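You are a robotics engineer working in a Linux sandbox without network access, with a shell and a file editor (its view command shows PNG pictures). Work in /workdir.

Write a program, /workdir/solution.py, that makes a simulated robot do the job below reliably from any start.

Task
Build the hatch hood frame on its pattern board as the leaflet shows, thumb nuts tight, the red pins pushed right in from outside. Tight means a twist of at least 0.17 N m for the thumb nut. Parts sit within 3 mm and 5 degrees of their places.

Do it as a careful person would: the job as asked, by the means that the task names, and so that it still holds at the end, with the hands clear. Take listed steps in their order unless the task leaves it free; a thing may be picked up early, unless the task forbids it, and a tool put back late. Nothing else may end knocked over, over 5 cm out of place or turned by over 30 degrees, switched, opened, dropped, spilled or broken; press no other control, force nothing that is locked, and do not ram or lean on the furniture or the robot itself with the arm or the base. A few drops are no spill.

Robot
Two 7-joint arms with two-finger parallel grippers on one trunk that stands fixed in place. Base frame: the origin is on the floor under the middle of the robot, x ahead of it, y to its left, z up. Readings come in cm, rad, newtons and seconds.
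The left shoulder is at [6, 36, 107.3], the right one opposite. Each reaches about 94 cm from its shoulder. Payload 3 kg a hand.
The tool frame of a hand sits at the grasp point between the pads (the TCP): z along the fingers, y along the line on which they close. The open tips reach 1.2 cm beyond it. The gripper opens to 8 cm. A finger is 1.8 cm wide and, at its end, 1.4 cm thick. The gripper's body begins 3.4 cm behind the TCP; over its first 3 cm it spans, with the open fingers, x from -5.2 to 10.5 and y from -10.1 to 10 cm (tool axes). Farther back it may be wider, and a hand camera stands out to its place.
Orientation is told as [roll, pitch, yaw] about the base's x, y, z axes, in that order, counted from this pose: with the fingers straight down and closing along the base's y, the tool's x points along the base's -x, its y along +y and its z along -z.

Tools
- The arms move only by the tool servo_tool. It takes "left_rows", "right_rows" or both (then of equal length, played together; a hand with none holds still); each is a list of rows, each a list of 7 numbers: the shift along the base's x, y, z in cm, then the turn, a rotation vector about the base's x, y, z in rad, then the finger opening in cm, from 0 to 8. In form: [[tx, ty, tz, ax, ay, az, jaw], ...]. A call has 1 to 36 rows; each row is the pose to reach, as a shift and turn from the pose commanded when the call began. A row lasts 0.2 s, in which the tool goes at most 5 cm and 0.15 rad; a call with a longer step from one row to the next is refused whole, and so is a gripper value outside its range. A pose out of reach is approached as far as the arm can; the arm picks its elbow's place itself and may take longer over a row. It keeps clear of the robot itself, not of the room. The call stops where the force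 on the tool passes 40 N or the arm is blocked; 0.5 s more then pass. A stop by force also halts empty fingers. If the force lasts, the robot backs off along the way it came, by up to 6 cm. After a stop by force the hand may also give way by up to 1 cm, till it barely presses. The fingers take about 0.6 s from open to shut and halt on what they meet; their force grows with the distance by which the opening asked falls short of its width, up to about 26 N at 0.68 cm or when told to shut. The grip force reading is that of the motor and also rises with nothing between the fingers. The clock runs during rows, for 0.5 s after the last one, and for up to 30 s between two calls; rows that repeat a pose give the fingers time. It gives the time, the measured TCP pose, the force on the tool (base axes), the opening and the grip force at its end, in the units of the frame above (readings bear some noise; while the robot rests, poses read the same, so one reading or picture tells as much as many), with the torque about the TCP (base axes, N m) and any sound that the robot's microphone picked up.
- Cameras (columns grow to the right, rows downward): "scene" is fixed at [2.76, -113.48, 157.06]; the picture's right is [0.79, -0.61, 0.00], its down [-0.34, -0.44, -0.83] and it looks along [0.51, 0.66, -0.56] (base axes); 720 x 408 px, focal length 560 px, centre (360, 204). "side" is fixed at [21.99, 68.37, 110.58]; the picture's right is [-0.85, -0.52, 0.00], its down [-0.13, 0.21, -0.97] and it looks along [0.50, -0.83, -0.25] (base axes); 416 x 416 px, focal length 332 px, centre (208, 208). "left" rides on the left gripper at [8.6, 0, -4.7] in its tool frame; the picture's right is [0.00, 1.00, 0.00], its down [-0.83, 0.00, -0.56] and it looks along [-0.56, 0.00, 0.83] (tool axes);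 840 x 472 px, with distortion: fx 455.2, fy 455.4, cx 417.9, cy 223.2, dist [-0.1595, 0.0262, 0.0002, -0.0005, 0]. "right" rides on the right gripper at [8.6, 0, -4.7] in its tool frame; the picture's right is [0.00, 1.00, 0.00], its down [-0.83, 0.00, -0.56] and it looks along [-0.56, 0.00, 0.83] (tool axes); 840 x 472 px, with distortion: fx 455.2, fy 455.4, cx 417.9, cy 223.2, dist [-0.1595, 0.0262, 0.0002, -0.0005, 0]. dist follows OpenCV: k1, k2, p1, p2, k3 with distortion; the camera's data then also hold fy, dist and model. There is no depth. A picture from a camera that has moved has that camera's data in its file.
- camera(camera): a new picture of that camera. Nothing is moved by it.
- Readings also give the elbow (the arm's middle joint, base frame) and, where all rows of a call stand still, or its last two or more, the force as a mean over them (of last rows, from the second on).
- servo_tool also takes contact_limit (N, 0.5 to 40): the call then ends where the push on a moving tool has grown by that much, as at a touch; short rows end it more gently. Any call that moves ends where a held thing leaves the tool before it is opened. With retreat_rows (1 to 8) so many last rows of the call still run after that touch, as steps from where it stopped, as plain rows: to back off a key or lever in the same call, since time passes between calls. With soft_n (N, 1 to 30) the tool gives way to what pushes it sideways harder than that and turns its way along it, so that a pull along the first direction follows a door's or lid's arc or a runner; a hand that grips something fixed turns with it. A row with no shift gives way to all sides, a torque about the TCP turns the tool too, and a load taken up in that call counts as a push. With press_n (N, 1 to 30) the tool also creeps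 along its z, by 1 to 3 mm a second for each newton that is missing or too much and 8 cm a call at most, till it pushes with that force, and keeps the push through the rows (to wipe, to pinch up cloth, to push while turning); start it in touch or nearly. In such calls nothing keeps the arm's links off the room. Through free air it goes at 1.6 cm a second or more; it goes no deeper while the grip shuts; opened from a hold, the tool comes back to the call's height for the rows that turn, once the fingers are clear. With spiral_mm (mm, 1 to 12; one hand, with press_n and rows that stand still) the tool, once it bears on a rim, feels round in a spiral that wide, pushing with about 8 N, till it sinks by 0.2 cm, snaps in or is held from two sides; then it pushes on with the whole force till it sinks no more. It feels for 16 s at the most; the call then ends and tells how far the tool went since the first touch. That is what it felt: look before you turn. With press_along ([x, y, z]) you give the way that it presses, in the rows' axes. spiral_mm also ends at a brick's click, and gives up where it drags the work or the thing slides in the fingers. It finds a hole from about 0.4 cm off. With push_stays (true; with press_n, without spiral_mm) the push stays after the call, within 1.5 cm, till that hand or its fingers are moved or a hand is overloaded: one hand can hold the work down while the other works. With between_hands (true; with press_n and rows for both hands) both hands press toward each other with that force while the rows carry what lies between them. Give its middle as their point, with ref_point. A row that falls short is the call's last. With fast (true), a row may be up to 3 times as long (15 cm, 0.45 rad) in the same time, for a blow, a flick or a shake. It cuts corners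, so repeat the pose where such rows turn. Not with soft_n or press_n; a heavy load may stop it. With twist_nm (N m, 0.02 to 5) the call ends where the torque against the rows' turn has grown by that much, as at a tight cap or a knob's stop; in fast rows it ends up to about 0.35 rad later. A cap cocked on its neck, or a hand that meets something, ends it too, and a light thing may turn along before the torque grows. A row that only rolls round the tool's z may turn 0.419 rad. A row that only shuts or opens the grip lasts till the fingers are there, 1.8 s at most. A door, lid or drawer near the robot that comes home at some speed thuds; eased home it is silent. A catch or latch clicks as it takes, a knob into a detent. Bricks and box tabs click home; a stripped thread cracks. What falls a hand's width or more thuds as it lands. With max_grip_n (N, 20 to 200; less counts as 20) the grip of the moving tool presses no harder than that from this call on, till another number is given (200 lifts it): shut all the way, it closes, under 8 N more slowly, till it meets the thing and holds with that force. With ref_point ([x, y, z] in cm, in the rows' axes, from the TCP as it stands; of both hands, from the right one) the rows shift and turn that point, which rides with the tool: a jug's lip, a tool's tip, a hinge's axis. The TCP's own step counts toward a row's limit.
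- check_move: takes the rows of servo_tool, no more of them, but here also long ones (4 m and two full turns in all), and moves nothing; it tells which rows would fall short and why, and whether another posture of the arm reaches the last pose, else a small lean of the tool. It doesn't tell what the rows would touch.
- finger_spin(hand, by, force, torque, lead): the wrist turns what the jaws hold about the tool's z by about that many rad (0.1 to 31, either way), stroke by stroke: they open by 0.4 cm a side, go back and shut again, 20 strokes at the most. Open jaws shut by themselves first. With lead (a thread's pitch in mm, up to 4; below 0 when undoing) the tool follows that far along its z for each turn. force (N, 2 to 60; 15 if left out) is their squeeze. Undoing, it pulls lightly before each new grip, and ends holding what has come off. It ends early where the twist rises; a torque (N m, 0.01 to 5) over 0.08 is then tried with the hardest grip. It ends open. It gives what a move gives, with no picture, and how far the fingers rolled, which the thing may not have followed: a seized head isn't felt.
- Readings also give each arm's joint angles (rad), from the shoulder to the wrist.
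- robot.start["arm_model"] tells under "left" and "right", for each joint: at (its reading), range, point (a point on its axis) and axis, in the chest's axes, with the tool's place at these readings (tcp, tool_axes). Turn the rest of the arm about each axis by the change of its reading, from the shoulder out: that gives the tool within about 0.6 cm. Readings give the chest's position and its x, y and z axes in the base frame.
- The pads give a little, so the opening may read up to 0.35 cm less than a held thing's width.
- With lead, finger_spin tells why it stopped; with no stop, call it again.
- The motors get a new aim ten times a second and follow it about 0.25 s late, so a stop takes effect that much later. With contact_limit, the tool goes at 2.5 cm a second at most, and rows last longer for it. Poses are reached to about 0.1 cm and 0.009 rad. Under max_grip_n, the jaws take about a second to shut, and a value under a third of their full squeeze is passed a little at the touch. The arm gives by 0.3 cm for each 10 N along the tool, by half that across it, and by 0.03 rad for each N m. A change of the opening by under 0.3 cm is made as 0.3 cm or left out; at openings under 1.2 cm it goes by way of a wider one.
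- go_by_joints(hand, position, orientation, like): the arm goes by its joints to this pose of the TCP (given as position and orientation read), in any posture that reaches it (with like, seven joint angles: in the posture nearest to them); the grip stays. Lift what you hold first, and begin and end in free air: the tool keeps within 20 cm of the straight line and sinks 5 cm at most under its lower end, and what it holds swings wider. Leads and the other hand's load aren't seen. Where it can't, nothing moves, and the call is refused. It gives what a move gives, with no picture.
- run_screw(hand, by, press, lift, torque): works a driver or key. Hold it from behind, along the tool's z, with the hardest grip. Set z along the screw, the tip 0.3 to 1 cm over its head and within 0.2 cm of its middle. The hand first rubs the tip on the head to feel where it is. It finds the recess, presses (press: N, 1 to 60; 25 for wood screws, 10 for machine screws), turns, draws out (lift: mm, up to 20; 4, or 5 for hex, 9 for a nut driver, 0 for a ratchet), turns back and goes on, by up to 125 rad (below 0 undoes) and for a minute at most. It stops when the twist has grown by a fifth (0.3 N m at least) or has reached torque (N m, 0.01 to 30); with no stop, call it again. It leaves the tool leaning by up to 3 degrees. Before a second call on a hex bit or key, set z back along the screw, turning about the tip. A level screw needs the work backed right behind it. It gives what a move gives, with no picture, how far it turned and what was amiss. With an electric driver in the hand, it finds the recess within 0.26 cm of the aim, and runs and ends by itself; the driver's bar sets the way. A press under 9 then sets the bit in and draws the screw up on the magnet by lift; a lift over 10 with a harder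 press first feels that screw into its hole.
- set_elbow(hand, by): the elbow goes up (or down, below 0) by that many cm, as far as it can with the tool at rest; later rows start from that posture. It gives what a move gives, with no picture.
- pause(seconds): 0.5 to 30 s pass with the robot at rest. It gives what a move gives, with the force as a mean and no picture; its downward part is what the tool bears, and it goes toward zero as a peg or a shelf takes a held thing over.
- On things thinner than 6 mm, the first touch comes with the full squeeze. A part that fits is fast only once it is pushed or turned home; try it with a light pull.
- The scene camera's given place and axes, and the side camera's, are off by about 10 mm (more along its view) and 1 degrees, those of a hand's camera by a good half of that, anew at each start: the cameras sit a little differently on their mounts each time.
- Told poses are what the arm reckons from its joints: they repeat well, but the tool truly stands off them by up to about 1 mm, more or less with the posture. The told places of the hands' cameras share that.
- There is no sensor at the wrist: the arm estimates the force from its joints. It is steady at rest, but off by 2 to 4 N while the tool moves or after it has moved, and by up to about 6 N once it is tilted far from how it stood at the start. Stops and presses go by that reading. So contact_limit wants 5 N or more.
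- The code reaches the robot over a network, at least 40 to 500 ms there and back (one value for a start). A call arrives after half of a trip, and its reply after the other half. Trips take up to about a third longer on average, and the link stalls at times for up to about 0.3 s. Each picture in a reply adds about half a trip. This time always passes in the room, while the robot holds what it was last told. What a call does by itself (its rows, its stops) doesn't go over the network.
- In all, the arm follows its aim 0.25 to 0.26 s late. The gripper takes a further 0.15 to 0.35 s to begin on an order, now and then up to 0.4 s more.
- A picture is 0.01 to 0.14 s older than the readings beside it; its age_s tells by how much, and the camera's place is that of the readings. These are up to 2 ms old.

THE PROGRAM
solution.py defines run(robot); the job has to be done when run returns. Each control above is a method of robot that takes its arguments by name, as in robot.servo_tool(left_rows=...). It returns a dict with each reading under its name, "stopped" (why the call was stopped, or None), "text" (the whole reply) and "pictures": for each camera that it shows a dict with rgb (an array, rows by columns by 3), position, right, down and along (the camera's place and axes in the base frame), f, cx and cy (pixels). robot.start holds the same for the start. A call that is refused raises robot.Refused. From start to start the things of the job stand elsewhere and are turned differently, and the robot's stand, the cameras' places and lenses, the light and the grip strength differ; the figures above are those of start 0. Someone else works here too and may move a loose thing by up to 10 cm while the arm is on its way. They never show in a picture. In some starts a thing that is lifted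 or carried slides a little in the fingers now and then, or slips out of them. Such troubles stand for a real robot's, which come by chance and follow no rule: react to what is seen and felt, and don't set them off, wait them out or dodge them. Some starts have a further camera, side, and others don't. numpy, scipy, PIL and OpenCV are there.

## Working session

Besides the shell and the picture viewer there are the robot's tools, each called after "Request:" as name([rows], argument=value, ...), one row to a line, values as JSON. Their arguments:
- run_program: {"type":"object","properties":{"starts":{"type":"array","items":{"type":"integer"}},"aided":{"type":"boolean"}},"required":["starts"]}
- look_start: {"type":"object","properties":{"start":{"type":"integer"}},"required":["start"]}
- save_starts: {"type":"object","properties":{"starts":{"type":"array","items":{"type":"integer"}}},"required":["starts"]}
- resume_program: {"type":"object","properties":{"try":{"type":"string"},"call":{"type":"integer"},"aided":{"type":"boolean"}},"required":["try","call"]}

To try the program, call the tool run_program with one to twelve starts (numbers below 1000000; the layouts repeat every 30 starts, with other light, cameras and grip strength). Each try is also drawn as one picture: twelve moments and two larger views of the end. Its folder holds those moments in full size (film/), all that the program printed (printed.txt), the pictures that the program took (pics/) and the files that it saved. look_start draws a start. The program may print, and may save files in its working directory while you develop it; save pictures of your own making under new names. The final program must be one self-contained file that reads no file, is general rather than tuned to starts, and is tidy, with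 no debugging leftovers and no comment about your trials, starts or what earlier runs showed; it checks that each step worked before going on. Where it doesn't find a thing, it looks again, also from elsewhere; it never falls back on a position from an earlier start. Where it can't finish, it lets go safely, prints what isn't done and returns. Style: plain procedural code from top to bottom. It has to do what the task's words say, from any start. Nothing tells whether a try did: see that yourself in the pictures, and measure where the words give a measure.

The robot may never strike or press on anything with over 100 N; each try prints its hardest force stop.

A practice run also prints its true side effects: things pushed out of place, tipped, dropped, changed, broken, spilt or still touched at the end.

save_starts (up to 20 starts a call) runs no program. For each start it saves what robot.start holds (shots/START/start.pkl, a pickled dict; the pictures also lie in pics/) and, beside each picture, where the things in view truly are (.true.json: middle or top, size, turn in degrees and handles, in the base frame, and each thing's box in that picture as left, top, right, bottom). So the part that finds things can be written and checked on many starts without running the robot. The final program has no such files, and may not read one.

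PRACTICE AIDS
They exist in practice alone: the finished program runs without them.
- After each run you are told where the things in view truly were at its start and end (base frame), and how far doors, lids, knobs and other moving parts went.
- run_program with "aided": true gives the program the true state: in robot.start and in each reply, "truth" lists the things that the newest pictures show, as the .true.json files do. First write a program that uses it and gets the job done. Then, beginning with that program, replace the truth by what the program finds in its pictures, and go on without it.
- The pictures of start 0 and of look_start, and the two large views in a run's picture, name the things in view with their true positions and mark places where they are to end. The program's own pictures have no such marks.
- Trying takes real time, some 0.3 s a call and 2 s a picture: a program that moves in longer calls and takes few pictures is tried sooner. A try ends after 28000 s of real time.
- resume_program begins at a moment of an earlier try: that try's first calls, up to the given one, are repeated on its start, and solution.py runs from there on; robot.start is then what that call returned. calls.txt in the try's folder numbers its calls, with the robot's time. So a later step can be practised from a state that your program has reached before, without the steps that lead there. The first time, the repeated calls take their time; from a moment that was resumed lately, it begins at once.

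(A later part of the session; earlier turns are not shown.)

```bash
cd /workdir && cat src/5_looking.py src/6_planning.py
```

```text
# ---------------------------------------------------------------- looking

def view_from(hand, picture):
    view = make_view(picture)
    view["hand"], view["eye"] = hand, view["told"] @ rig["camera_error"][hand]
    own, other = (robot_solids(h, tool(h), float(reading(h, "finger_gap"))) for h in (hand, OTHER[hand]))
    view["arms"] = own[:7] + other
    rig["view"][hand] = view
    return view


def look(hand):
    """A new view. The camera's told place is finer than the pose readings, so it also gives the hand's pose."""
    view = view_from(hand, command("camera", camera=hand)["pictures"][hand])
    offsets = rig["camera_offsets"][hand]
    offset = inv(read_pose(hand) @ CAMERA) @ view["told"]
    offsets.append(np.r_[offset[:3, 3], turn_between(np.eye(4), offset)])
    mean = np.mean(offsets[:12], axis=0)
    view["tool"] = view["told"] @ inv(CAMERA @ rigid(mean[:3], mean[3:]))
    rig["pose"][hand] = between_poses(tool(hand), view["tool"], 0.5)
    return view


def viewpoint(target, reach, yaw=0.0, lean=(0, 0, 0)):
    """The pose in which a hand's camera has the target in the middle of its picture, from that far."""
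    pose = hand_pose((0, 0, 0), yaw, lean)
    return shifted(pose, np.asarray(target) - transform(pose @ CAMERA, reach * Z))


def calibrate(views, guess):
    """Finds the board, and how each hand's camera truly sits, from views of the board."""
    for spread in ([0.8, 0.8, 0.8, 0.025], [0.3, 0.3, 0.3, 0.01], [0.1, 0.1, 0.1, 0.004]):
        def split(x):
            errors = {hand: rig["camera_error"][hand] @ rigid(x[4 + 6 * k:7 + 6 * k], x[7 + 6 * k:10 + 6 * k])
                      for k, hand in enumerate(HANDS)}
            return guess @ flat(*x[:4]), errors

        def place(x):
            pose, errors = split(x)
            return [view["eye"] @ inv(view["told"] @ errors[view["hand"]]) @ pose for view in views]

        camera_spread = 2 * ([spread[0]] * 3 + [spread[3] / 2] * 3)
        values, quality, _ = fit(SHAPES["board"], views, place, spread + camera_spread)
        guess, rig["camera_error"] = split(values)
        for view in views:
            view["eye"] = view["told"] @ rig["camera_error"][view["hand"]]
    return guess, quality


PAINTED = {"pad": [(x, y, 0.8) for x in (-11, -3, 0, 3, 11) for y in (-1, 1)],
           "batten": [(x, y, 0.8) for x in (-9, -5, 0, 5, 9) for y in (-0.4, 0.4)],
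           "nut": [(0.6 * sx, 0.6 * sy, 1.5) for sx, sy in CORNERS],
           "pin": [(x, y, 0) for x in (-2.0, -1.5) for y in (-0.3, 0.3)],
           "mount": [(x, y, PLATE_THICKNESS) for x in (-0.8, 1.2) for y in (-0.8, 0.8)],
           "weight": [(1.9 * sx, 1.9 * sy, 1.4) for sx, sy in CORNERS]}
HOLES = {"pad": [(s * STUD_X, 0, PAD_THICKNESS) for s in SIGNS], "batten": [(s * 11, 0, 1.05) for s in SIGNS],
         "mount": [(x, 0, PLATE_THICKNESS) for x in (0, 2.5)]}
COLOURS = {"pad": lambda r, g, b: (r > 1.25 * g) & (r < 2.3 * g) & (g > b),
           "batten": lambda r, g, b: (g > 140) & (b > 0.7 * r),
           "nut": lambda r, g, b: (g < 95) & (r < 1.4 * g),
           "pin": lambda r, g, b: (r > 1.8 * g) & (b > 0.75 * g),
           "weight": lambda r, g, b: (r > 1.8 * g) & (b > 0.75 * g),
           "mount": lambda r, g, b: (r < 1.5 * g) & (g < 1.3 * r) & (r < 1.7 * b)}


def solids_near(pose, *left_out):
    """The solids of the things that may hide something at this pose."""
    return [solid for thing in things
            if thing["kind"] not in ("board", "leaflet", "unseen") and not any(thing is one for one in left_out)
            and distance(thing["pose"], pose) < (40 if thing["kind"] == "bow" else 20)
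            for solid in solids_of(thing["kind"], thing["pose"])]


def colour_share(kind, views, pose, blockers):
    """The share of a few spots on a part that have its colour, times the share of its holes that look dark."""
    def colours(view, spots, cover=()):
        spots = transform(pose, spots)
        seen = transform(inv(view["eye"]), spots)
        free = in_picture(view, seen) & ~hidden(spots, view["eye"][:3, 3], [*view["arms"], *blockers, *cover], 0.05)
        return sample(smoothed(view), project(view, seen)[None])[0][free]

    if kind not in PAINTED:
        return 1.0
    painted, dark, own = [], [], solids_of(kind, pose @ rigid(-0.1 * Z))
    for view in views:
        painted += list(COLOURS[kind](*colours(view, PAINTED[kind]).T))
        for centre in HOLES.get(kind, ()) if pose[2, 2] > 0.9 else ():
            spots = colours(view, np.add(centre, [(0, 0, 0), (0, 0.7, 0), (0, -0.7, 0)]), own).mean(1)
            dark += [spots[0] < 0.8 * spots[1:].min()] if len(spots) == 3 else []
    return np.mean(painted or 0) * np.mean(dark + [True])


def nearest_views(views, pose, count):
    """The views that show a place best."""
    def rank(view):
        seen = transform(inv(view["eye"]), pose[:3, 3])
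        covered = hidden(pose[None, :3, 3], view["eye"][:3, 3], view["arms"], 0.5)[0]
        return norm(seen) * (1 if in_picture(view, seen, 25) and not covered else 3)
    return sorted(views, key=rank)[:count]


def resting_spread(kind):
    """How well the pose of a part that lies flat is known before it is measured."""
    return np.array([0.2, 0.2, 0.05, 0, 0, {"nut": 0, "pin": 0.06, "mount": 0.05}.get(kind, 0.015)])


def floor_under(point):
    """The height of the board, the rack or else the bench under a point."""
    for thing in things:
        at, half, _ = solids_of(thing["kind"], thing["pose"])[0]
        if thing["kind"] in ("board", "rack") and (np.abs(transform(inv(at), point)) < half)[:2].all():
            return at[2, 3] + half[2]
    return bench["top"]


def rested(kind, pose):
    """The pose, set exactly on the floor under it if it is nearly there."""
    bottom = min(transform(pose, CLOUDS[kind]), key=lambda point: point[2])
    drop = floor_under(bottom) - bottom[2] + 0.02 * (kind == "pin")
    return shifted(pose, drop * Z) if abs(drop) < 0.35 else pose


def candidates(kind, views, count):
    """Places where a thing of this kind may stand on the bench, each with its quality, the best first."""
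    yaws = {"nut": [0.0], "weight": [0.0], "pad": np.arange(-pi / 2, pi / 2, 0.02), "batten": np.arange(-pi / 2, pi / 2, 0.02),
            "rack": np.arange(-0.5, 0.5, 0.02)}.get(kind, np.arange(-pi, pi, 0.1))
    found = []
    for pose, _ in search(SHAPES[kind], views, bench_area(), bench["top"] + PIN_RADIUS * (kind == "pin"), yaws, count):
        blockers, best = solids_near(pose), nearest_views(views, pose, 4)
        if colour_share(kind, best, pose, blockers) > 0.1:
            pose, quality, seen = fit_pose(SHAPES[kind], best, pose, resting_spread(kind), blockers)
            found.append((quality * colour_share(kind, best, pose, blockers) * min(1, seen / 60), rested(kind, pose)))
    return sorted(found, key=lambda entry: -entry[0])


def tilts(rolls, pitches):
    return [rigid(turn=pitch * Y) @ rigid(turn=roll * X) for roll in rolls for pitch in pitches]


# How a part that has fallen may lie: its tilts, and the yaws that are tried with each.
TUMBLES = {"pad": (tilts((0, 0.3, -0.3, pi / 2, 2.95), np.arange(-6, 7) * 0.045), np.arange(0, 2 * pi, 0.04)),
           "batten": (tilts((0, 0.4, -0.4, pi / 2), np.arange(0, 1.1, 0.04)), np.arange(0, 2 * pi, 0.04)),
           "mount": (tilts((0, 0.35, -0.35, 1.4, -1.4, 1.75, -1.75, pi), np.arange(-5, 6) * 0.12) + tilts([0], [1.65]), np.arange(0, 2 * pi, 0.12)),
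           "nut": (tilts([0], (0, 0.3, 1.07, 1.3, 1.57, 2.85, pi)), np.arange(0, 2 * pi, 0.25)),
           "pin": (tilts([0], np.arange(-7, 8) * 0.2), np.arange(0, 2 * pi, 0.15)),
           "bow": (tilts(np.arange(-2, 3) * 0.08, (0, 0.1, 0.2, *np.arange(0.3, 1.9, 0.1))), np.arange(0, 2 * pi, 0.06))}


def solids_besides(part):
    return [solid for thing in things if thing is not part for solid in solids_of(thing["kind"], thing["pose"])]


def without_known(view, part):
    """The view with the edges of all other things blanked, and with those things hiding what is behind them."""
    mask = np.ones(view["image"].shape[:2], np.float32)
    for thing in (thing for thing in things if thing is not part):
        to_camera = inv(view["eye"]) @ thing["pose"]
        points, tangents = outline(SHAPES[thing["kind"]], inv(to_camera)[:3, 3])
        ends = np.stack([transform(to_camera, points + s * 0.2 * tangents) for s in SIGNS], 1)
        cv2.polylines(mask, np.rint(project(view, ends[in_picture(view, ends, -20).all(1)])).astype(np.int32), False, 0, 6)
    return {**view, "open": mask, "arms": view["arms"] + grown(solids_besides(part), -0.35)}


def in_colour_of(kind, view):
    """The view blurred wherever it is far from the colour of a part whose colour is telling."""
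    if kind not in ("nut", "pin", "batten"):
        return view
    image = smoothed(view)
    near = cv2.dilate(cv2.erode(np.float32(COLOURS[kind](*cv2.split(image))), np.ones((5, 5))), np.ones((21, 21)))
    near = cv2.blur(near, (9, 9))[..., None]
    return {**view, "image": near * image + (1 - near) * cv2.blur(image, (31, 31))}


def can_rest(part, pose):
    """Whether a part at this pose would touch something and be inside nothing."""
    points = transform(pose, CLOUDS[part["kind"]])
    return -0.45 < min(gap(solids_besides(part), points), points[:, 2].min() - bench["top"]) < 0.5


def tidied(kind, pose):
    """The pose with a round part's y axis level, and without a tilt that is too slight to be real."""
    if kind == "pin" and abs(pose[2, 0]) < 0.95:
        level = unit(cross(Z, pose[:3, 0]))
        pose = frame(pose[:3, 3], cross(pose[:3, 0], level), level)
    if tilt_of(pose) < 0.3 / RADII[kind]:
        pose = flat(*middle_of(kind, pose), yaw_of(pose)) @ rigid(-MIDDLES[kind])
    elif kind == "nut" and tilt_of(pose) < 2.8:
        pose = frame(pose[:3, 3], pose[:3, 2], cross(Z, pose[:3, 2]))
    return rested(kind, pose)


def level_axes(pose, about):
    """Axes that lie along those of the base at this point, in the frame of the pose."""
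    return inv(pose) @ rigid(about)


def refined(part, views, pose):
    """Fits a fallen part from a rough pose. Returns a rank, the quality and the pose."""
    kind, middle = part["kind"], middle_of(part["kind"], pose)
    spread, blockers = np.repeat([1, 1 / RADII[kind]], 3), solids_near(pose, part)
    for size in (0.25, 0.08):
        pose, quality, seen = fit_pose(SHAPES[kind], views, pose, size * spread, blockers, level_axes(pose, middle))
    usual = len(views) * len(outline(SHAPES[kind], np.array([9, 9, 30]))[0])
    quality *= colour_share(kind, views, pose, []) * min(1, seen / (0.35 * usual)) * can_rest(part, pose)
    note("  cand", quality, seen, usual, colour_share(kind, views, pose, []), can_rest(part, pose), p6(pose))
    return (quality - 0.6 * LEAST_QUALITY[kind]) * np.sqrt(seen), quality, pose


def fallen_candidates(part, views, area, lies, count):
    """Poses in which a part may have come to rest: where it was thought to be, or in the area with one of these tilts."""
    kind, top, surface = part["kind"], bench["top"], KDTree(CLOUDS[part["kind"]])
    tinted, scale, peaks = [in_colour_of(kind, view) for view in views], 4.5 if kind == "bow" else 7, []
    for levels in [(top, top + 4.2)] + [(top + 18, top + 21)] * (kind == "batten"):
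        peaks += search_tilted(SHAPES[kind], tinted, area, levels, lies, TUMBLES[kind][1], scale)
    tried, found = [], []
    for pose in [part["pose"]] + [pose for _, pose in sorted(peaks, key=lambda peak: -peak[0])[:250]]:
        if len(found) < count and all(surface.query(transform(inv(other) @ pose, CLOUDS[kind]))[0].max() > 0.5 for other in tried):
            tried.append(pose)
            best = nearest_views(views, rigid(middle_of(kind, pose)), 4)
            if colour_share(kind, best, pose, []) > 0.3:
                found.append(refined(part, best, pose))
    return found


def likeliest_pose(part, views, area):
    """How a part most likely lies in this area, and the quality of that. Tilts are tried unless it clearly lies flat."""
    views = [without_known(view, part) for view in views]
    found = fallen_candidates(part, views, area, [np.eye(4)], 6)
    if all(quality < 0.6 for _, quality, _ in found):
        found += fallen_candidates(part, views, area, TUMBLES[part["kind"]][0], 30)
    return max(found, key=lambda entry: entry[0], default=(0, 0, None))[1:]


# ---------------------------------------------------------------- choosing grips
# A grip holds the hand's pose in the part's frame, the width between the fingers, a cost, and its
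# use: to "fit" the part under the hand's own camera, to fit it "watched" by the other hand's
# camera, only to "shift" it to a better place, only to "drag" it there, or to "right" it after a fall.

def grip(point, width, use, yaw, pitch, roll=0.0, cost=0.0, tips=True, play=1.2):
    """With tips, the point gives the height of the lower corner of the finger tips."""
    pose = flat(*point, yaw) @ rigid(turn=roll * X) @ rigid(turn=pitch * Y) @ FINGERS_DOWN
    if tips:
        pose = shifted(pose, (1.2 * np.cos(pitch) + 0.9 * abs(np.sin(pitch))) * Z - 0.6 * pose[:3, 2] * (1, 1, 0))
    cost += 2 * (pitch ** 2 + roll ** 2) + 1.5 * (use == "watched") + 1.5 * max(0.0, 1.2 - play)
    return {"pose": pose, "width": width, "opening": width + play, "use": use, "cost": cost}


def grips_for(kind):
    pitches, found = np.arange(-6, 7) / 10, []
    for yaw, toward_camera in ((0.0, -1), (pi, 1)):
        if kind == "pad":
            found += [grip((toward_camera * x, 0, 0.2), 3.6, "fit" if 0 <= x <= 2.5 and pitch > -0.45 else "shift", yaw, pitch, cost=0.2 * abs(x), play=play)
                      for x in (0, 2.5, -3, 5, -5) for pitch in pitches[::2] for play in (1.2, 0.6)]
            found += [grip((s * 8.3, 0, PAD_THICKNESS + 0.1), 0.5, "drag", yaw + askew, pitch, cost=1.0)
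                      for s in SIGNS for askew in np.arange(2, 9) * pi / 10 for pitch in (-0.55, -0.42, -0.3, 0, 0.3)]
        if kind == "batten":
            found += [grip((toward_camera * x, 0, 0.2), 2.0, "fit" if 4 <= x <= 6 and pitch > -0.35 else "shift", yaw, pitch, cost=0.2 * abs(x - 4.5), play=play)
                      for x in (4.5, 6, 0, -4.5, 9, -9) for pitch in pitches[::2] for play in (1.2, 0.6)]
            found += [grip((s * 11.8, 0, 0.2), 2.0 + 1.5 * abs(askew), "drag", yaw + askew, pitch, cost=1.0 + abs(askew))
                      for s in SIGNS for askew in (0, 0.4, -0.4) for pitch in (-0.5, 0, 0.4, 0.7)]
        if kind == "mount":
            found += [grip((FORK_OFFSET, 0, 0.9), 2 * FORK_HALF_WIDTH, "fit" if yaw == 0 and pitch > -0.45 else "watched", yaw, pitch)
                      for pitch in np.arange(-5, 10) / 10]
            found += [grip((FORK_OFFSET, 0, 1.3), 2.72, "shift", yaw + pi / 2, pitch, cost=0.5) for pitch in np.arange(-5, 10) / 10]
            found += [grip((x, 0, z), width, "drag", yaw + askew, pitch, cost=1.0 + abs(askew)) for pitch in (0.45, 0.6, 0.75, 0.9)
                      for x, z, width, askew in [(-0.3, 0.1, 2.8 + abs(a), a) for a in (0, 0.35, -0.35)] + [(FORK_OFFSET, 1.3, 3.1, a) for a in (0.4, 0.8, 1.2, -0.4, -0.8, -1.2)]]
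            found += [grip((FORK_OFFSET + s * 1.9, 0, 0.8), 2.72, "drag", yaw + pi / 2, pitch, cost=2.0, play=5.0) for s in SIGNS for pitch in (0.6, 0.7, 0.8)]
        if kind == "pin":
            found += [grip((-1.75, 0, 0.12 - PIN_RADIUS), 2 * PIN_RADIUS, "fit" if yaw and pitch > 0 else "shift", yaw, pitch)
                      for pitch in np.arange(-3, 8) / 10]
            found += [grip((-0.09, 0, 0.12 - PIN_RADIUS), 4.93, "shift", yaw + pi / 2, pitch, cost=1.5, play=0.8) for pitch in pitches[2::2]]
        if kind == "bow":
            found += [grip((0, y, BOW_HEIGHT), 2.18, "watched", yaw + pi / 2, pitch, roll, 0.2 * abs(y), tips=False)
                      for y in (0, 2.75, -2.75) for pitch in (0, 0.15, -0.15, 0.3) for roll in np.arange(-5, 6) / 10
                      if y or abs(roll) < 0.25]
    if kind == "nut":
        found = [grip((0, 0, 1.9), 2.35, "fit", yaw, pitch, cost=8 * abs(pitch), tips=False)
                 for yaw in np.arange(16) * pi / 8 for pitch in (0, 0.25, -0.25, 0.35, -0.35)]
    return found


# Where a part can be pinched from any side: the point, the line on which the fingers close, and the width.
PINCHES = {"pad": [((x, 0, 0.6), Y, 3.6) for x in (0, 4, -4, 10.5, -10.5)],
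           "batten": [((x, 0, 0.5), line, width) for x in (0, 4, -4, 8, -8) for line, width in ((Y, 2.0), (Z, 1.05))],
           "mount": [((FORK_OFFSET, 0, 2.2), X, 2.72), ((FORK_OFFSET, 0, 2.0), Y, 2 * FORK_HALF_WIDTH),
                     *[((x, 0, 0.25), Y, 2.8) for x in (-0.4, 2.5, FORK_OFFSET)]],
           "nut": [((0, 0, 1.4), line, 2.35) for line in (X, Y, X + Y, X - Y)],
           "pin": [((-1.75, 0, 0), Y, 2 * PIN_RADIUS)],
           "bow": [((0, s * STUD_Y, 8.3), Y, 2.18) for s in SIGNS] + [((0, y, BOW_HEIGHT), X, 2.18) for y in (2.75, -2.75)]}


def righting_grips(kind):
    return [{"pose": frame(point, s * line) @ rigid(turn=pi / 2 * X) @ rigid(turn=angle * Y) @ rigid(-back * Z), "width": width,
             "opening": width + 1.2, "use": "right", "cost": 2 * back + 0.1 * norm(point - MIDDLES[kind])}
            for point, line, width in PINCHES[kind] for s in SIGNS for angle in np.arange(0, 2 * pi, 0.1) for back in (0, 0.5, 0.9)]


GRIPS = {kind: grips_for(kind) for kind in PINCHES}


def backed_off(pose, by=4.5):
    return pose @ rigid(-by * Z)


def strain(hand, pose, opening, points, way):
    """What it costs to have the open hand at this pose and to shift it by way; infinite if that can't be done."""
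    if not (reachable(hand, pose) and reachable(hand, shifted(pose, way)) and reachable(hand, backed_off(pose))):
        return np.inf
    least = np.inf
    for other in (pose, shifted(pose, way), backed_off(pose)):
        least = min(least, room(hand, other, opening, points))
        if least < 0:
            return np.inf
    _, wrist, span, _, bend = posture(hand, pose)
    return max(0.0, 0.8 - least) + 0.01 * span + 0.12 * max(0.0, span - 68) ** 2 + max(0.0, 0.3 - bend) + wrist[2, 1] ** 2 / 2 + 0.3 * crampedness(hand, pose)


def usable_grips(kind, place, pairs, surroundings):
    """The cost of each of these pairs of hand and grip number that is possible with the part at this place."""
    points = np.vstack([surroundings, transform(place["pose"], CLOUDS[kind])])
    grips = GRIPS[kind]
    costs = {(hand, k): grips[k]["cost"] / 2 + strain(hand, place["pose"] @ grips[k]["pose"], grips[k]["opening"], points, place["way"])
             for hand, k in pairs}
    return {pair: cost for pair, cost in costs.items() if cost < np.inf}


def first_usable(kind, place, pairs, surroundings):
    """As usable_grips, but goes through the pairs only until some are possible."""
    for k in range(0, min(len(pairs), 60), 10):
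        costs = usable_grips(kind, place, pairs[k:k + 10], surroundings)
        if costs:
            return costs
    return {}


def lies_free(kind, pose, points, margin):
    """Whether a part at this pose keeps the margin from all that stands higher than its bottom."""
    solids = solids_of(kind, pose)
    return gap(solids, points[points[:, 2] > lowest(solids) + 0.25]) > margin


def plan(part, goals, uses, stops=()):
    """The possible moves of a part: to one of the goals, or with stops to one from which a goal can be reached.

    A goal or stop holds a pose and the way from there to where the part is free. A move holds
    the cost, the part, the hand, the grip and the goal or stop. Uses tells which grips may fit the part.
    """
    kind, grips, points = part["kind"], GRIPS[part["kind"]], clouds(part)
    pairs = list(itertools.product(HANDS, range(len(grips))))
    fitting = [pair for pair in pairs if grips[pair[1]]["use"] in uses]
    if not stops:
        taking = usable_grips(kind, part, fitting, points)
        return [(taking[hand, k] + cost, part, hand, grips[k], goal)
                for goal in goals for (hand, k), cost in usable_grips(kind, goal, taking, points).items()]
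    ending, moves = {}, []
    for goal in goals:
        for pair, cost in usable_grips(kind, goal, fitting, points).items():
            ending[pair] = min(cost, ending.get(pair, np.inf))
    taking = usable_grips(kind, part, pairs, points) if ending else {}
    lifting = sorted((pair for pair in pairs if grips[pair[1]]["use"] != "drag"), key=lambda pair: grips[pair[1]]["cost"])
    for stop in stops if taking else ():
        if lies_free(kind, stop["pose"], points, 0.8):
            slides = (abs(stop["pose"][2, 3] - part["pose"][2, 3]) < 0.5 and norm(turn_between(part["pose"], stop["pose"])) < 0.5
                      and all(lies_free(kind, between_poses(part["pose"], stop["pose"], t), points, 0.3) for t in (0.3, 0.5, 0.7)))
            movers = [pair for pair in sorted(taking, key=taking.get) if slides or grips[pair[1]]["use"] != "drag"]
            arriving = first_usable(kind, stop, movers, points)
            leaving = first_usable(kind, stop, sorted(ending, key=ending.get) if arriving else [], points)
            if arriving and not leaving and not any(pair in taking for pair in lifting):
                leaving = first_usable(kind, stop, lifting, points)
            onward = min([cost + ending.get(pair, 20) for pair, cost in leaving.items()], default=np.inf)
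            moves += [(2 + taking[hand, k] + cost + onward, part, hand, grips[k], stop)
                      for (hand, k), cost in arriving.items() if leaving]
    return moves


def releases(part, grip):
    """Tilts that are nearer to upright than the part's, each with its cost and with how far the part falls when let go so."""
    kind, up, line = part["kind"], part["pose"][2, :3], grip["pose"][:3, 1]
    ups = [Z] + [transform(rigid(turn=angle * axis), up) for axis in (unit(cross(up, Z)), line, -line)
                 for angle in np.arange(0.6, 2.0, 0.1) if kind != "bow"]
    for new_up in ups:
        tilt = rigid(turn=unit(cross(new_up, Z)) * np.arccos(min(new_up[2], 1)))
        if tilt_of(tilt) < max(0.01, tilt_of(part["pose"]) - 0.6) and (tilt @ grip["pose"])[2, 2] < -0.35:
            solids = robot_solids("right", tilt @ grip["pose"], grip["opening"])
            fall = max(0.0, lowest(solids_of(kind, tilt)) - min(lowest(solids[:6]) - 0.1, lowest(solids[6:-4]) - 0.45))
            if fall <= (0 if kind == "bow" else 2.5):
                yield 4 * tilt_of(tilt) + 2 * fall, tilt, fall


def plan_righting(part):
    """Moves that set a fallen part down upright, or as nearly so as the hand can."""
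    kind, points, options, moves = part["kind"], clouds(part), [], []
    here = np.vstack([points, transform(part["pose"], CLOUDS[kind])])
    for grip in righting_grips(kind):
        costs = {hand: grip["cost"] + strain(hand, part["pose"] @ grip["pose"], grip["opening"], here, part["way"]) for hand in HANDS}
        if min(costs.values()) < np.inf:
            options += [(costs[hand] + cost, hand, grip, tilt, fall) for cost, tilt, fall in releases(part, grip)
                        for hand in HANDS if costs[hand] < np.inf]
    places = [stop["pose"] for stop in resting_places(part) if lies_free(kind, stop["pose"], points, 1.2)]
    for cost, hand, grip, tilt, fall in sorted(options, key=lambda option: option[0])[:150]:
        for place in places if len(moves) < 60 else ():
            pose = place @ rigid(MIDDLES[kind]) @ tilt @ rigid(-MIDDLES[kind])
            pose = shifted(pose, (lowest(solids_of(kind, place)) + fall - lowest(solids_of(kind, pose))) * Z)
            there = strain(hand, pose @ grip["pose"], grip["opening"], points, 2 * Z) + 0.02 * distance(pose, part["pose"])
            moves += [(cost + there, part, hand, grip, {"pose": pose, "way": 2 * Z})] * bool(there < np.inf)
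    return moves


def has_way(part, hand, grip, goal):
    """Whether the hand can get to the part, and on from there to the goal."""
    start, load = part["pose"] @ grip["pose"], solids_of(part["kind"], inv(grip["pose"]))
    if route(hand, parking_pose(hand), backed_off(start), grip["opening"], clouds(), fussy=False) is None:
        return False
    start, end = shifted(start, part["way"]), within_reach(hand, shifted(goal["pose"] @ grip["pose"], goal["way"] + 1.5 * Z))
    return grip["use"] == "drag" or route(hand, start, end, grip["width"], clouds(part), load, fussy=False) is not None


def resting_places(part):
    """Places where a part can be put down to be taken anew: near where it lies, on the board and beside it."""
    kind, board = part["kind"], bench["board"]
    on_board, yaws = [(-2, y) for y in (0, 4)], np.arange(8) * pi / 4
    beside = [(-18.5, y) for y in (-18, -6, 4, 14, 23)] + [(-6, -26), (-14, -40)]
    if kind in ("pad", "batten"):
        beside, yaws = [(x, y) for x in (-4, 0, 4) for y in (22, -24, -30)], [0, pi]
    if kind == "bow":
        on_board, beside = [(0, 0)], beside + [(x, y) for x in (-8, -2) for y in (21, 25, 29, -21)]
    centred = rigid({"mount": -2.7 * X, "pin": PIN_RADIUS * Z}.get(kind, 0 * X))
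    poses = [board @ flat(*spot, z, yaw) @ centred for spots, z in ((on_board, 0), (beside, -BOARD_THICKNESS))
             for spot in spots for yaw in yaws]
    if tilt_of(part["pose"]) < 0.01 and lowest(solids_of(kind, part["pose"])) < bench["top"] + 0.5:
        nearby = [shifted(part["pose"], (x, y, 0)) for x in (-9, -5, 0) for y in (-7.5, -5, -2.5, 0, 3, 6) if x or y]
        poses += [pose for pose in nearby if on_bench(transform(pose, CLOUDS[kind]))]
    if kind == "bow":
        poses = [pose for pose in poses if stands_on_both_feet(pose)]
    return [{"pose": pose, "way": 2 * Z} for pose in poses]


def stands_on_both_feet(bow):
    feet = transform(bow, [(1.5 * sx, sy * (STUD_Y + 1), 0) for sx, sy in CORNERS])
    return on_bench(feet) and all(abs(floor_under(foot) - foot[2]) < 0.2 for foot in feet)


def on_bench(points):
    """Whether the points lie within the part of the bench's top that the kit has been seen to cover."""
    return (points[:, :2] > bench["covered"][0]).all() and (points[:, :2] < bench["covered"][1]).all()
```

```bash
cd /workdir && cat src/7_survey.py src/8_handling.py
```

```text
# ---------------------------------------------------------------- finding things

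KIT = {"weight": 1, "pad": 2, "batten": 3, "mount": 4, "pin": 4, "nut": 4}
LEAST_QUALITY = {"board": 0.35, "rack": 0.3, "weight": 0.2, "bow": 0.25, "pad": 0.22, "batten": 0.35, "mount": 0.3, "pin": 0.25, "nut": 0.18}


def add_thing(kind, pose, built=False):
    things.append({"kind": kind, "pose": pose, "built": built, "way": (3.3 if kind in ("pad", "bow") else 2.3) * Z})


def observe(hand, spots, reaches, earlier=(), steep=1.0, *left_out):
    """A view of the spots, from a free place that sees them well and otherwise than the earlier views, or None."""
    spots = np.atleast_2d(spots)
    target, points = spots.mean(0), obstacles(hand)
    blockers = solids_near(rigid(target), *left_out) + robot_solids(OTHER[hand], tool(OTHER[hand]), rig["opening"][OTHER[hand]])
    present_yaw, options = yaw_and_lean(hand, tool(hand))[0], []
    for reach, yaw, tilt in itertools.product(reaches, np.arange(-8, 8) * pi / 8, (-0.5, -0.25, 0.0, 0.25, 0.45)):
        pose = viewpoint(target, reach, yaw, transform(flat(0, 0, 0, yaw), tilt * Y))
        if reachable(hand, pose, 1.0):
            eye = pose @ CAMERA
            alike = max([eye[:3, 2] @ unit(target - view["eye"][:3, 3]) for view in earlier], default=0)
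            options.append((0.05 * reach + tilt ** 2 + 8 * posture(hand, pose)[1][2, 1] ** 2 + 2 * steep * eye[2, 2] + 2.5 * max(0, alike) ** 3
                            + 0.1 * abs(yaw_and_lean(hand, pose)[0] - present_yaw) + 0.5 * crampedness(hand, pose), pose))
    rated = []
    for cost, pose in sorted(options, key=lambda option: option[0]):
        if (len(rated) < 4 or cost < sorted(entry[0] for entry in rated)[3]) and room(hand, pose, 8.0, points) > 1.2:
            eye = pose @ CAMERA
            covered = hidden(spots, eye[:3, 3], blockers + robot_solids(hand, pose, 8.0)[:6], 0.3)
            share = np.mean(in_picture(rig["view"][hand], transform(inv(eye), spots), 30) & ~covered)
            rated += [(cost + 4 * (1 - share), pose)] if share > 0.3 else []
    for _, pose in sorted(rated, key=lambda option: option[0])[:4]:
        if route(hand, tool(hand), pose, rig["opening"][hand], points, fussy=False) is not None:
            travel(hand, pose)
            if rig["opening"][hand] < 8:
                set_fingers(hand, 8.0)
            return look(hand)
    return None


def nearer_hand(point):
    return min(HANDS, key=lambda hand: norm(point - SHOULDERS[hand]))


def find_board():
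    """Looks over the bench from high up. Returns the board's rough pose and the view that shows it."""
    for y in (-14, -32, 4):
        move("right", viewpoint((75, y, 75), 38, 0, 0.3 * Y), step=3.5)
        view = look("right")
        _, pose = max(((score, pose) for height in (72, 73.5, 75, 76.5, 78) for pose, score in
                       search(SHAPES["board"], [view], ((60, 95), (y - 26, y + 26)), height, np.arange(-0.3, 0.31, 0.02), 1, 3)),
                      key=lambda entry: entry[0])
        pose, quality, _ = fit_pose(SHAPES["board"], [view], pose, [0.5, 0.5, 0.8, 0.015, 0.015, 0.02])
        if quality > LEAST_QUALITY["board"]:
            return flat(*pose[:3, 3], yaw_of(pose)), view
    raise Trouble("the pattern board was not found")


def set_bench(board):
    """Starts the list of things with the board, the leaflet that leans behind it, and the room beside it that is yet unseen."""
    bench.update(board=board, top=board[2, 3] - BOARD_THICKNESS)
    things.clear()
    add_thing("board", board, built=True)
    add_thing("leaflet", board @ flat(14.2, 0, -0.9))
    add_thing("unseen", board)


def bench_area(middle=None, size=None):
    """The part of the bench that is searched: all of it, or a square about a point."""
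    x, y, _ = bench["board"][:3, 3]
    whole = np.array([(x - 27, x + 31), (y - 54, y + 48)])
    if middle is None:
        return whole
    return np.clip(np.add.outer(middle[:2], (-size, size)), whole[:, :1], whole[:, 1:])


def add_rack(views):
    quality, rack = candidates("rack", views, 3)[0]
    note("rack", quality, p6(rack))
    if quality < LEAST_QUALITY["rack"]:
        raise Trouble("the rack with the bows was not found")
    things[:] = [thing for thing in things if thing["kind"] != "unseen"]
    add_thing("rack", rack)
    for s in SIGNS:
        add_thing("bow", rack @ flat(0, s * 3.6, 0.8, pi / 2))


def overlaps(kind, pose):
    """Whether a part at this pose would be inside a known thing."""
    return any(gap(solids_of(kind, pose), transform(thing["pose"], CLOUDS[thing["kind"]])) < -0.25
               or thing["kind"] == kind and distance(thing["pose"], pose) < 1 for thing in things)


def add_loose_parts(views):
    for kind, number in KIT.items():
        for quality, pose in candidates(kind, views, 3 * number + 2):
            known = sum(thing["kind"] == kind for thing in things)
            if known < number and quality > LEAST_QUALITY[kind] and not overlaps(kind, pose):
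                add_thing(kind, pose)
    bench["covered"] = clouds()[:, :2].min(0), clouds()[:, :2].max(0)
    return [kind for kind, number in KIT.items() if kind != "weight" and sum(thing["kind"] == kind for thing in things) < number]


def views_over(hand, spots):
    """Views of these places on the bench, which are given from the middle of the board."""
    return [view for x, y in spots if (view := observe(hand, transform(bench["board"], (x, y, -1)), (25, 31, 37, 42)))]


def survey():
    """Finds the board, the true places of both cameras, and all parts."""
    high = max(108.0, *(tool(hand)[2, 3] for hand in HANDS))
    for hand in HANDS:
        look(hand)
        move(hand, shifted(tool(hand), (high - tool(hand)[2, 3]) * Z))
    move("left", hand_pose((66, 12, high)), hand_pose((60, 58, high)), step=3.5)
    board, view = find_board()
    set_bench(board)
    views = [view]
    for hand, side in zip(HANDS, (-1, 1)):
        for spot in ((-5, 4 * side, 0), (-6, 2 * side, 0), (-4, 6 * side, 0), (-7, 0, 0), (-6, 5 * side, 0)):
            own = [view for view in views if view["hand"] == hand]
            views += filter(None, [observe(hand, transform(board, spot), (20, 26), own, 0.3)])
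        if hand == "right":
            park(hand)
    board, quality = calibrate(views, board)
    note("calibrate", quality)
    if quality < LEAST_QUALITY["board"]:
        raise Trouble("the board could not be measured")
    set_bench(board)
    views += views_over("left", [(-6, 38), (2, 38)])
    add_rack(views)
    views += views_over("left", [(6, 22), (-2, 22), (-16, 26), (-17, 8)])
    park("left")
    views += views_over("right", [(-16, -8), (-16, -24), (-15, -40), (4, -40), (14, -34), (4, -25)])
    if add_loose_parts(views):
        views += look_over_bench()
        missing = add_loose_parts(views)
        if missing:
            raise Trouble(f"not all parts were found: {', '.join(missing)}")


def look_over_bench():
    """Views of all the bench, each from the hand on that side."""
    views = []
    for hand, ys in zip(HANDS, ((-42, -28, -12), (4, 20, 32))):
        park(OTHER[hand])
        views += views_over(hand, [(x, y) for y in ys for x in (-18, -4, 10)])
    return views


def views_round(spots, reaches, earlier, part):
    """Two new views of the spots from different sides, by the nearer hand if it can take them."""
    views, nearer = [], nearer_hand(np.mean(spots, 0))
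    for hand in (nearer, OTHER[nearer]):
        if not views:
            park(OTHER[hand])
            for _ in range(2):
                views += filter(None, [observe(hand, spots, reaches, earlier + views, 0.6, part)])
    return views


def find_again(part):
    """Looks for a part that is not where it was thought to be: first near there, and then ever farther off.

    What is found has to bear a closer look. Returns the hand that took that look.
    """
    kind, radius, last, views = part["kind"], RADII[part["kind"]], part["pose"], []
    spot = middle_of(kind, last) * (1, 1, 0) + bench["top"] * Z
    for size in (12, 22, 99):
        square = [spot + 0.4 * (size + radius) * np.array([sx, sy, 0]) for sx, sy in CORNERS]
        views += views_round(square, (25, 31, 37, 42), views, part) if size < 99 else look_over_bench()
        quality, pose = likeliest_pose(part, views, bench_area(spot, size + radius))
        if quality > 0.7 * LEAST_QUALITY[kind]:
            part["pose"] = pose
            spots = transform(pose, CLOUDS[kind][np.linspace(0, len(CLOUDS[kind]) - 1, 12).astype(int)])
            close = views_round(spots, 15 + radius + np.array([0, 5, 10, 16]), [], part)
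            views += close
            quality, pose = likeliest_pose(part, views, bench_area(middle_of(kind, pose), radius + 3))
            note("found", kind, quality, p6(pose if quality else np.eye(4)))
            if close and quality > LEAST_QUALITY[kind]:
                part["pose"] = tidied(kind, pose)
                return close[-1]["hand"]
            part["pose"] = last
    raise Trouble(f"a {kind} was lost")


# ---------------------------------------------------------------- taking and fitting parts

def anchor(view, about):
    """Corrects the place of a view's camera by where it sees the board and what is built on it."""
    hand, built = view["hand"], [thing for thing in things if thing["built"]]
    body = join(*[placed(thing["pose"], SHAPES[thing["kind"]]) for thing in built])
    body["edges"] = body["edges"][norm(body["edges"][:, :3] - about, axis=1) < 19]
    blockers = grown(solids_near(rigid(about), *built), 0.4)
    seen, quality, count = fit_pose(body, [view], rigid(rig["drift"][hand]), [0.1, 0.1, 0.1, 0.004, 0.004, 0.004], blockers, rigid(about))
    note("anchor", hand, quality, count, transform(seen, about) - about, turn_between(np.eye(4), seen))
    if quality < 0.25:
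        seen = rigid(rig["drift"][hand])
    rig["drift"][hand] = transform(seen, about) - about
    view["eye"] = inv(seen) @ view["eye"]
    return view


def measure(part, views, axes, spread, wide_spread):
    """Refines the pose of a part, if the views show it there. A pose farther off has to fit clearly better."""
    kind, blockers = part["kind"], solids_near(part["pose"], part)
    near, far = (fit_pose(SHAPES[kind], views, part["pose"], s, blockers, axes) for s in (spread, wide_spread))
    pose, quality, count = far if far[1] > near[1] + 0.06 and far[2] > 0.5 * near[2] else near
    note("measure", kind, quality, count, p6(inv(part["pose"]) @ pose), "near %.2f far %.2f" % (near[1], far[1]), "colour %.2f" % colour_share(kind, views, pose, blockers))
    if quality < LEAST_QUALITY[kind] or count < 20:
        return False
    part["pose"] = pose
    return True


def measure_resting(part, hand, grip):
    """Measures a loose part from the hand that is about to take it, or has just let it go."""
    kind, pose = part["kind"], part["pose"]
    spread = resting_spread(kind) if tilt_of(pose) < 0.01 else np.array([0.2, 0.2, 0.1, *[0.1 / RADII[kind]] * 3])
    if not measure(part, [look(hand)], level_axes(pose, (pose @ grip["pose"])[:3, 3]), spread, spread * (4, 4, 1, 1, 1, 4)):
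        raise Trouble(f"the {kind} is not where it was")
    part["pose"] = rested(kind, part["pose"])


def misfit(part, pose):
    """The shift and turn that take a part to the pose, without the turn about its own axis that a round part is free to have."""
    shift, free = pose[:3, 3] - part["pose"][:3, 3], {"nut": 2, "pin": 0}.get(part["kind"])
    return shift, turn_between(part["pose"], pose) if free is None else cross(part["pose"][:3, free], pose[:3, free])


def sits_at(part, pose, slack=1.0):
    shift, turn = misfit(part, pose)
    return np.abs(shift).max() < 0.25 * slack and norm(turn) < 0.07 * slack


def holding(hand, grip):
    width = float(reading(hand, "finger_gap"))
    return width > 0.3 if grip["use"] == "drag" else -0.45 < width - grip["width"] < 0.3


def let_go(hand, grip):
    """Opens the fingers and draws them back."""
    part, rig["held"][hand] = rig["held"][hand], None
    if part:
        part["pose"] = tool(hand) @ part["in_hand"]
    set_fingers(hand, grip["opening"])
    move(hand, backed_off(tool(hand)), step=1.5)


def feel_toward(hand, target, force, step=0.5):
    """Moves until the hand meets something that pushes back, and eases off. Returns how far it stayed short of the target."""
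    start, length, reached = tool(hand), max(distance(tool(hand), target), 0.01), 0.0
    while True:
        stopped = move(hand, target, step=step, contact_limit=force)
        before, reached = reached, (read_pose(hand) - start)[:3, 3] @ unit((target - start)[:3, 3])
        there = between_poses(start, target, reached / length)
        rig["pose"][hand] = there if stopped else target
        note("feel", bool(stopped), length - reached, reading(hand, "wrist_force"))
        if not stopped or reached < before + 0.1:
            break
    if not stopped and length - reached > 0.2:
        move(hand, there)
    return length - reached


def take(part, hand, grip):
    """Grips a part where it is seen to be, and lifts it unless it is to be dragged."""
    kind, expected = part["kind"], part["pose"] @ grip["pose"]
    rig["opening"][hand] = grip["opening"]
    travel(hand, backed_off(expected))
    measure_resting(part, hand, grip)
    target = part["pose"] @ grip["pose"]
    if distance(target, expected) > 0.5 and strain(hand, target, grip["opening"], obstacles(hand), part["way"]) == np.inf:
        raise Trouble(f"the {kind} has moved")
    move(hand, backed_off(target, 3.5))
    if feel_toward(hand, target, 12, 1.0) > 0.3:
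        move(hand, backed_off(target))
        raise Trouble(f"something is in the way to the {kind}")
    set_fingers(hand, 0.0, max_grip_n=200)
    note("shut", reading(hand, "finger_gap"), reading(hand, "grasp_force"), reading(hand, "wrist_force"))
    if not holding(hand, grip):
        let_go(hand, grip)
        raise Trouble(f"the fingers missed the {kind}")
    way, rig["held"][hand] = part["way"], part
    part.update(in_hand=inv(grip["pose"]), grip=grip, taken_from=part["pose"], way=max(way[2], 2.3) * Z)
    if grip["use"] != "drag" and (move(hand, shifted(target, way), step=1.0) or not holding(hand, grip)):
        raise Trouble(f"the {kind} did not come up")


def put_down(part, hand, grip, pose):
    """Drags or carries the held part to a resting place. If it has turned in the fingers, being set down may turn it back."""
    kind, target = part["kind"], pose @ inv(part["in_hand"])
    if grip["use"] == "drag":
        feel_toward(hand, target, 15)
    else:
        if not reachable(hand, target) or room(hand, target, grip["opening"], clouds(part)) < -0.1:
            target = pose @ grip["pose"]
        sag = max(0.0, lowest(solids_of(kind, pose)) - lowest(solids_of(kind, target @ part["in_hand"])))
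        travel(hand, shifted(target, part["way"] + sag * Z))
        feel_toward(hand, shifted(target, -0.2 * Z), 8)
    let_go(hand, grip)


def empty(hand):
    """Puts back what a hand still holds after a mishap, or failing that lowers it till it touches and lets go."""
    part = rig["held"][hand]
    if part and holding(hand, part["grip"]) and part["grip"]["use"] != "drag":
        try:
            park(OTHER[hand])
            put_down(part, hand, part["grip"], part["taken_from"])
        except Trouble as trouble:
            print(f"The {part['kind']} can't be put back: {trouble}.")
    if rig["held"][hand]:
        if reading(hand, "finger_gap") > 0.3:
            height = lowest(solids_of(part["kind"], tool(hand) @ part["in_hand"])) - bench["top"]
            feel_toward(hand, shifted(tool(hand), -height * Z), 8, 1.0)
        let_go(hand, part["grip"])


MATING_SPOTS = {"bow": [(x, s * STUD_Y, z) for s in SIGNS for x in (-1, 1) for z in (0, 1.5, -2, -3.5)],
                "mount": [(x, y, z) for x in (-1, 1, 3) for y in (-1, 1) for z in (PLATE_THICKNESS, -2)]}


def sees_held(part, hand, grip, afresh):
    """Finds where the held part is against the assembly, by the hand's own camera or by that of the other hand."""
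    kind, viewer = part["kind"], OTHER[hand] if grip["use"] == "watched" else hand
    part["pose"], views = tool(hand) @ part["in_hand"], []
    for _ in range(2 if afresh and viewer != hand else 0):
        spots = transform(part["pose"], MATING_SPOTS[kind])
        views += filter(None, [observe(viewer, spots, (16, 22, 28, 34), views, -0.3, part)])
    views = [anchor(view, part["pose"][:3, 3]) for view in views or [look(viewer)]]
    size = 0.2 if afresh else 0.07
    spread = [size] * 3 + ([size / 12] * 3 if kind == "bow" else [0.02, 0.04, 0.02])
    wide_spread = [0.5, size, 0.5, spread[3], 0.12, spread[5]]
    seen = holding(hand, grip) and measure(part, views, inv(part["in_hand"]), spread, wide_spread)
    part["in_hand"] = inv(tool(hand)) @ part["pose"]
    return seen


def measure_held(part, hand, grip, afresh):
    if not sees_held(part, hand, grip, afresh) and not sees_held(part, hand, grip, True):
        raise Trouble(f"the {part['kind']} has slipped")


def align(part, hand, grip, target, way):
    """Corrects and looks until the held part is at the target. Each correction ends along the way in, which takes up the arm's play."""
    extent = {"pad": STUD_X, "batten": 11, "bow": STUD_Y}.get(part["kind"], 3)
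    for attempt in range(6):
        shift, turn = misfit(part, target)
        note("align", shift, turn)
        if norm(cross(shift, unit(way))) + extent * abs(turn @ unit(way)) < 0.05 + 0.01 * attempt and norm(turn) < 0.02 and norm(shift) < 0.15:
            return
        aim = shifted(turned(tool(hand), turn, part["pose"][:3, 3]), shift)
        if not reachable(hand, shifted(aim, -way), -0.4) or room(hand, shifted(aim, -way), grip["width"], obstacles(hand, part)) < -0.35:
            raise Trouble(f"the {part['kind']} can't be fitted as it is held")
        move(hand, shifted(aim, 0.4 * unit(way)), aim, step=0.6)
        measure_held(part, hand, grip, False)


def push_home(hand, kind, inward, depth, searching):
    """Pushes the held part in by this depth, feeling round for the hole if asked to. Returns how much of it is left."""
    start = tool(hand)
    left = feel_toward(hand, shifted(start, (depth + 0.15) * inward), 10, 0.4) - 0.15
    if left > 0.3 and searching:
        play(hand, [tool(hand)] * 3, press_n=10, spiral_mm=3, press_along=inward.tolist())
        rig["pose"][hand] = read_pose(hand)
        left = depth - (tool(hand) - start)[:3, 3] @ inward
        note("spiral", left, rig["readings"]["text"].split("\n")[-2:])
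    if kind == "pin" and left < 1.5:
        left = feel_toward(hand, shifted(tool(hand), (left + 1.0) * inward), 30, 0.2) - 1.0
    note("pushed", left)
    return left


def fit_in(part, hand, grip, goal):
    """Takes the held part to its goal, puts it in and lets go."""
    kind, way = part["kind"], goal["way"]
    hover = shifted(goal["pose"], way)
    if "aside" in goal:
        travel(hand, within_reach(hand, shifted(hover, goal["aside"]) @ inv(part["in_hand"])))
        measure_held(part, hand, grip, True)
    travel(hand, within_reach(hand, shifted(hover, 1.5 * Z) @ inv(part["in_hand"])))
    measure_held(part, hand, grip, True)
    for attempt in range(4):
        align(part, hand, grip, hover, way)
        start = tool(hand)
        left = push_home(hand, kind, -unit(way), -misfit(part, goal["pose"])[0] @ unit(way), attempt > 0)
        if not holding(hand, grip):
            raise Trouble(f"the {kind} has slipped")
        if left < 0.3 and (not sees_held(part, hand, grip, False) or sits_at(part, goal["pose"], 2 if kind in ("nut", "pin") else 1.2)):
            note("seated", *misfit(part, goal["pose"]))
            let_go(hand, grip)
            return
        note("not seated", left, *misfit(part, goal["pose"]))
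        move(hand, shifted(tool(hand), (start - tool(hand))[:3, 3] @ unit(way) * unit(way)), step=0.6)
        measure_held(part, hand, grip, True)
    raise Trouble(f"the {kind} did not go in")


# ---------------------------------------------------------------- thumb nuts

TIGHT, NUT_OPENING = 0.17, 3.1


def strokes(nut):
    """The longest clockwise sweep round the nut that a hand can make, leaning no more than it has to. Returns the hand and its poses."""
    points = clouds(nut)
    options = []
    for hand, pitch in itertools.product(HANDS, (0, 0.25, -0.25, 0.35, -0.35, 0.45, -0.45)):
        sweep = []
        for yaw in np.arange(2 * pi, -2 * pi, -0.13):
            pose = rigid(nut["pose"][:3, 3]) @ grip((0, 0, 2.35), 0, "fit", yaw, pitch, tips=False)["pose"]
            if reachable(hand, pose, 0.3) and abs(posture(hand, pose)[1][2, 1]) < 0.45 and room(hand, pose, NUT_OPENING, points) > 0.05:
                sweep = sweep[-23 if pitch else -36:] + [pose]
                options.append((len(sweep) * (1 if pitch else 2) - 8 * abs(pitch) - 0.05 * posture(hand, pose)[2], hand, sweep))
            else:
                sweep = []
    _, hand, sweep = max(options, key=lambda option: option[0], default=(0, None, []))
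    if len(sweep) < 6:
        raise Trouble("there is no room to turn the nut")
    return hand, sweep


def swing(hand, poses):
    """Turns the hand round a nut through the poses, and faster where it only has to roll."""
    upright = poses[0][2, 2] < -0.999
    if play(hand, poses[::3] + poses[-1:] * 2, fast=True) if upright else play(hand, poses):
        set_fingers(hand, NUT_OPENING)
        move(hand, backed_off(tool(hand)))
        raise Trouble("the hand was stopped while it turned the nut")


def stroke(hand, poses):
    """Grips the nut, turns it and lets go. Returns whether its lobes forced the fingers apart, and the twists felt."""
    gaps, twists = [set_fingers(hand, 0.0, max_grip_n=30)], []
    for phase in (poses[:-4], poses[-4:-2], poses[-2:]):
        swing(hand, phase)
        gaps.append(float(reading(hand, "finger_gap")))
        twists.append(float(reading(hand, "ft_torque")[2]))
    note("stroke", gaps, twists, reading(hand, "wrist_force"), reading(hand, "grasp_force"))
    set_fingers(hand, NUT_OPENING)
    return any(later > earlier + 0.05 for earlier, later in itertools.combinations(gaps, 2)), twists


def tighten(nut):
    """Turns a nut till the grip slips over its lobes, which takes about twice the twist asked for. Returns the hand.

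    The twist is checked against what the arm felt while the nut ran free.
    """
    hand, sweep = strokes(nut)
    note("strokes", hand, len(sweep), *yaw_and_lean(hand, sweep[0]), *yaw_and_lean(hand, sweep[-1]))
    middle, slips, free, hardest = len(sweep) // 2, 0, [0.0], -np.inf
    park(OTHER[hand])
    rig["opening"][hand] = NUT_OPENING
    travel(hand, backed_off(sweep[middle]))
    anchor(look(hand), nut["pose"][:3, 3])
    sweep = [shifted(pose, rig["drift"][hand]) for pose in sweep]
    if feel_toward(hand, sweep[middle], 12, 1.0) > 0.3:
        move(hand, backed_off(sweep[middle]))
        raise Trouble("the fingers did not get round the nut")
    poses = sweep[:middle + 1]
    for _ in range(int(60 / (0.13 * len(sweep))) + 6):
        swing(hand, poses[::-1])
        poses = sweep[:8] if slips else sweep
        slipped, twists = stroke(hand, poses)
        slips += slipped
        if slips:
            hardest = max(hardest, *twists)
        else:
            free += twists
        if slips >= 2 and hardest - np.median(free) >= TIGHT:
            move(hand, backed_off(tool(hand)))
            return hand
    move(hand, backed_off(tool(hand)))
    raise Trouble("the nut did not come tight")
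```

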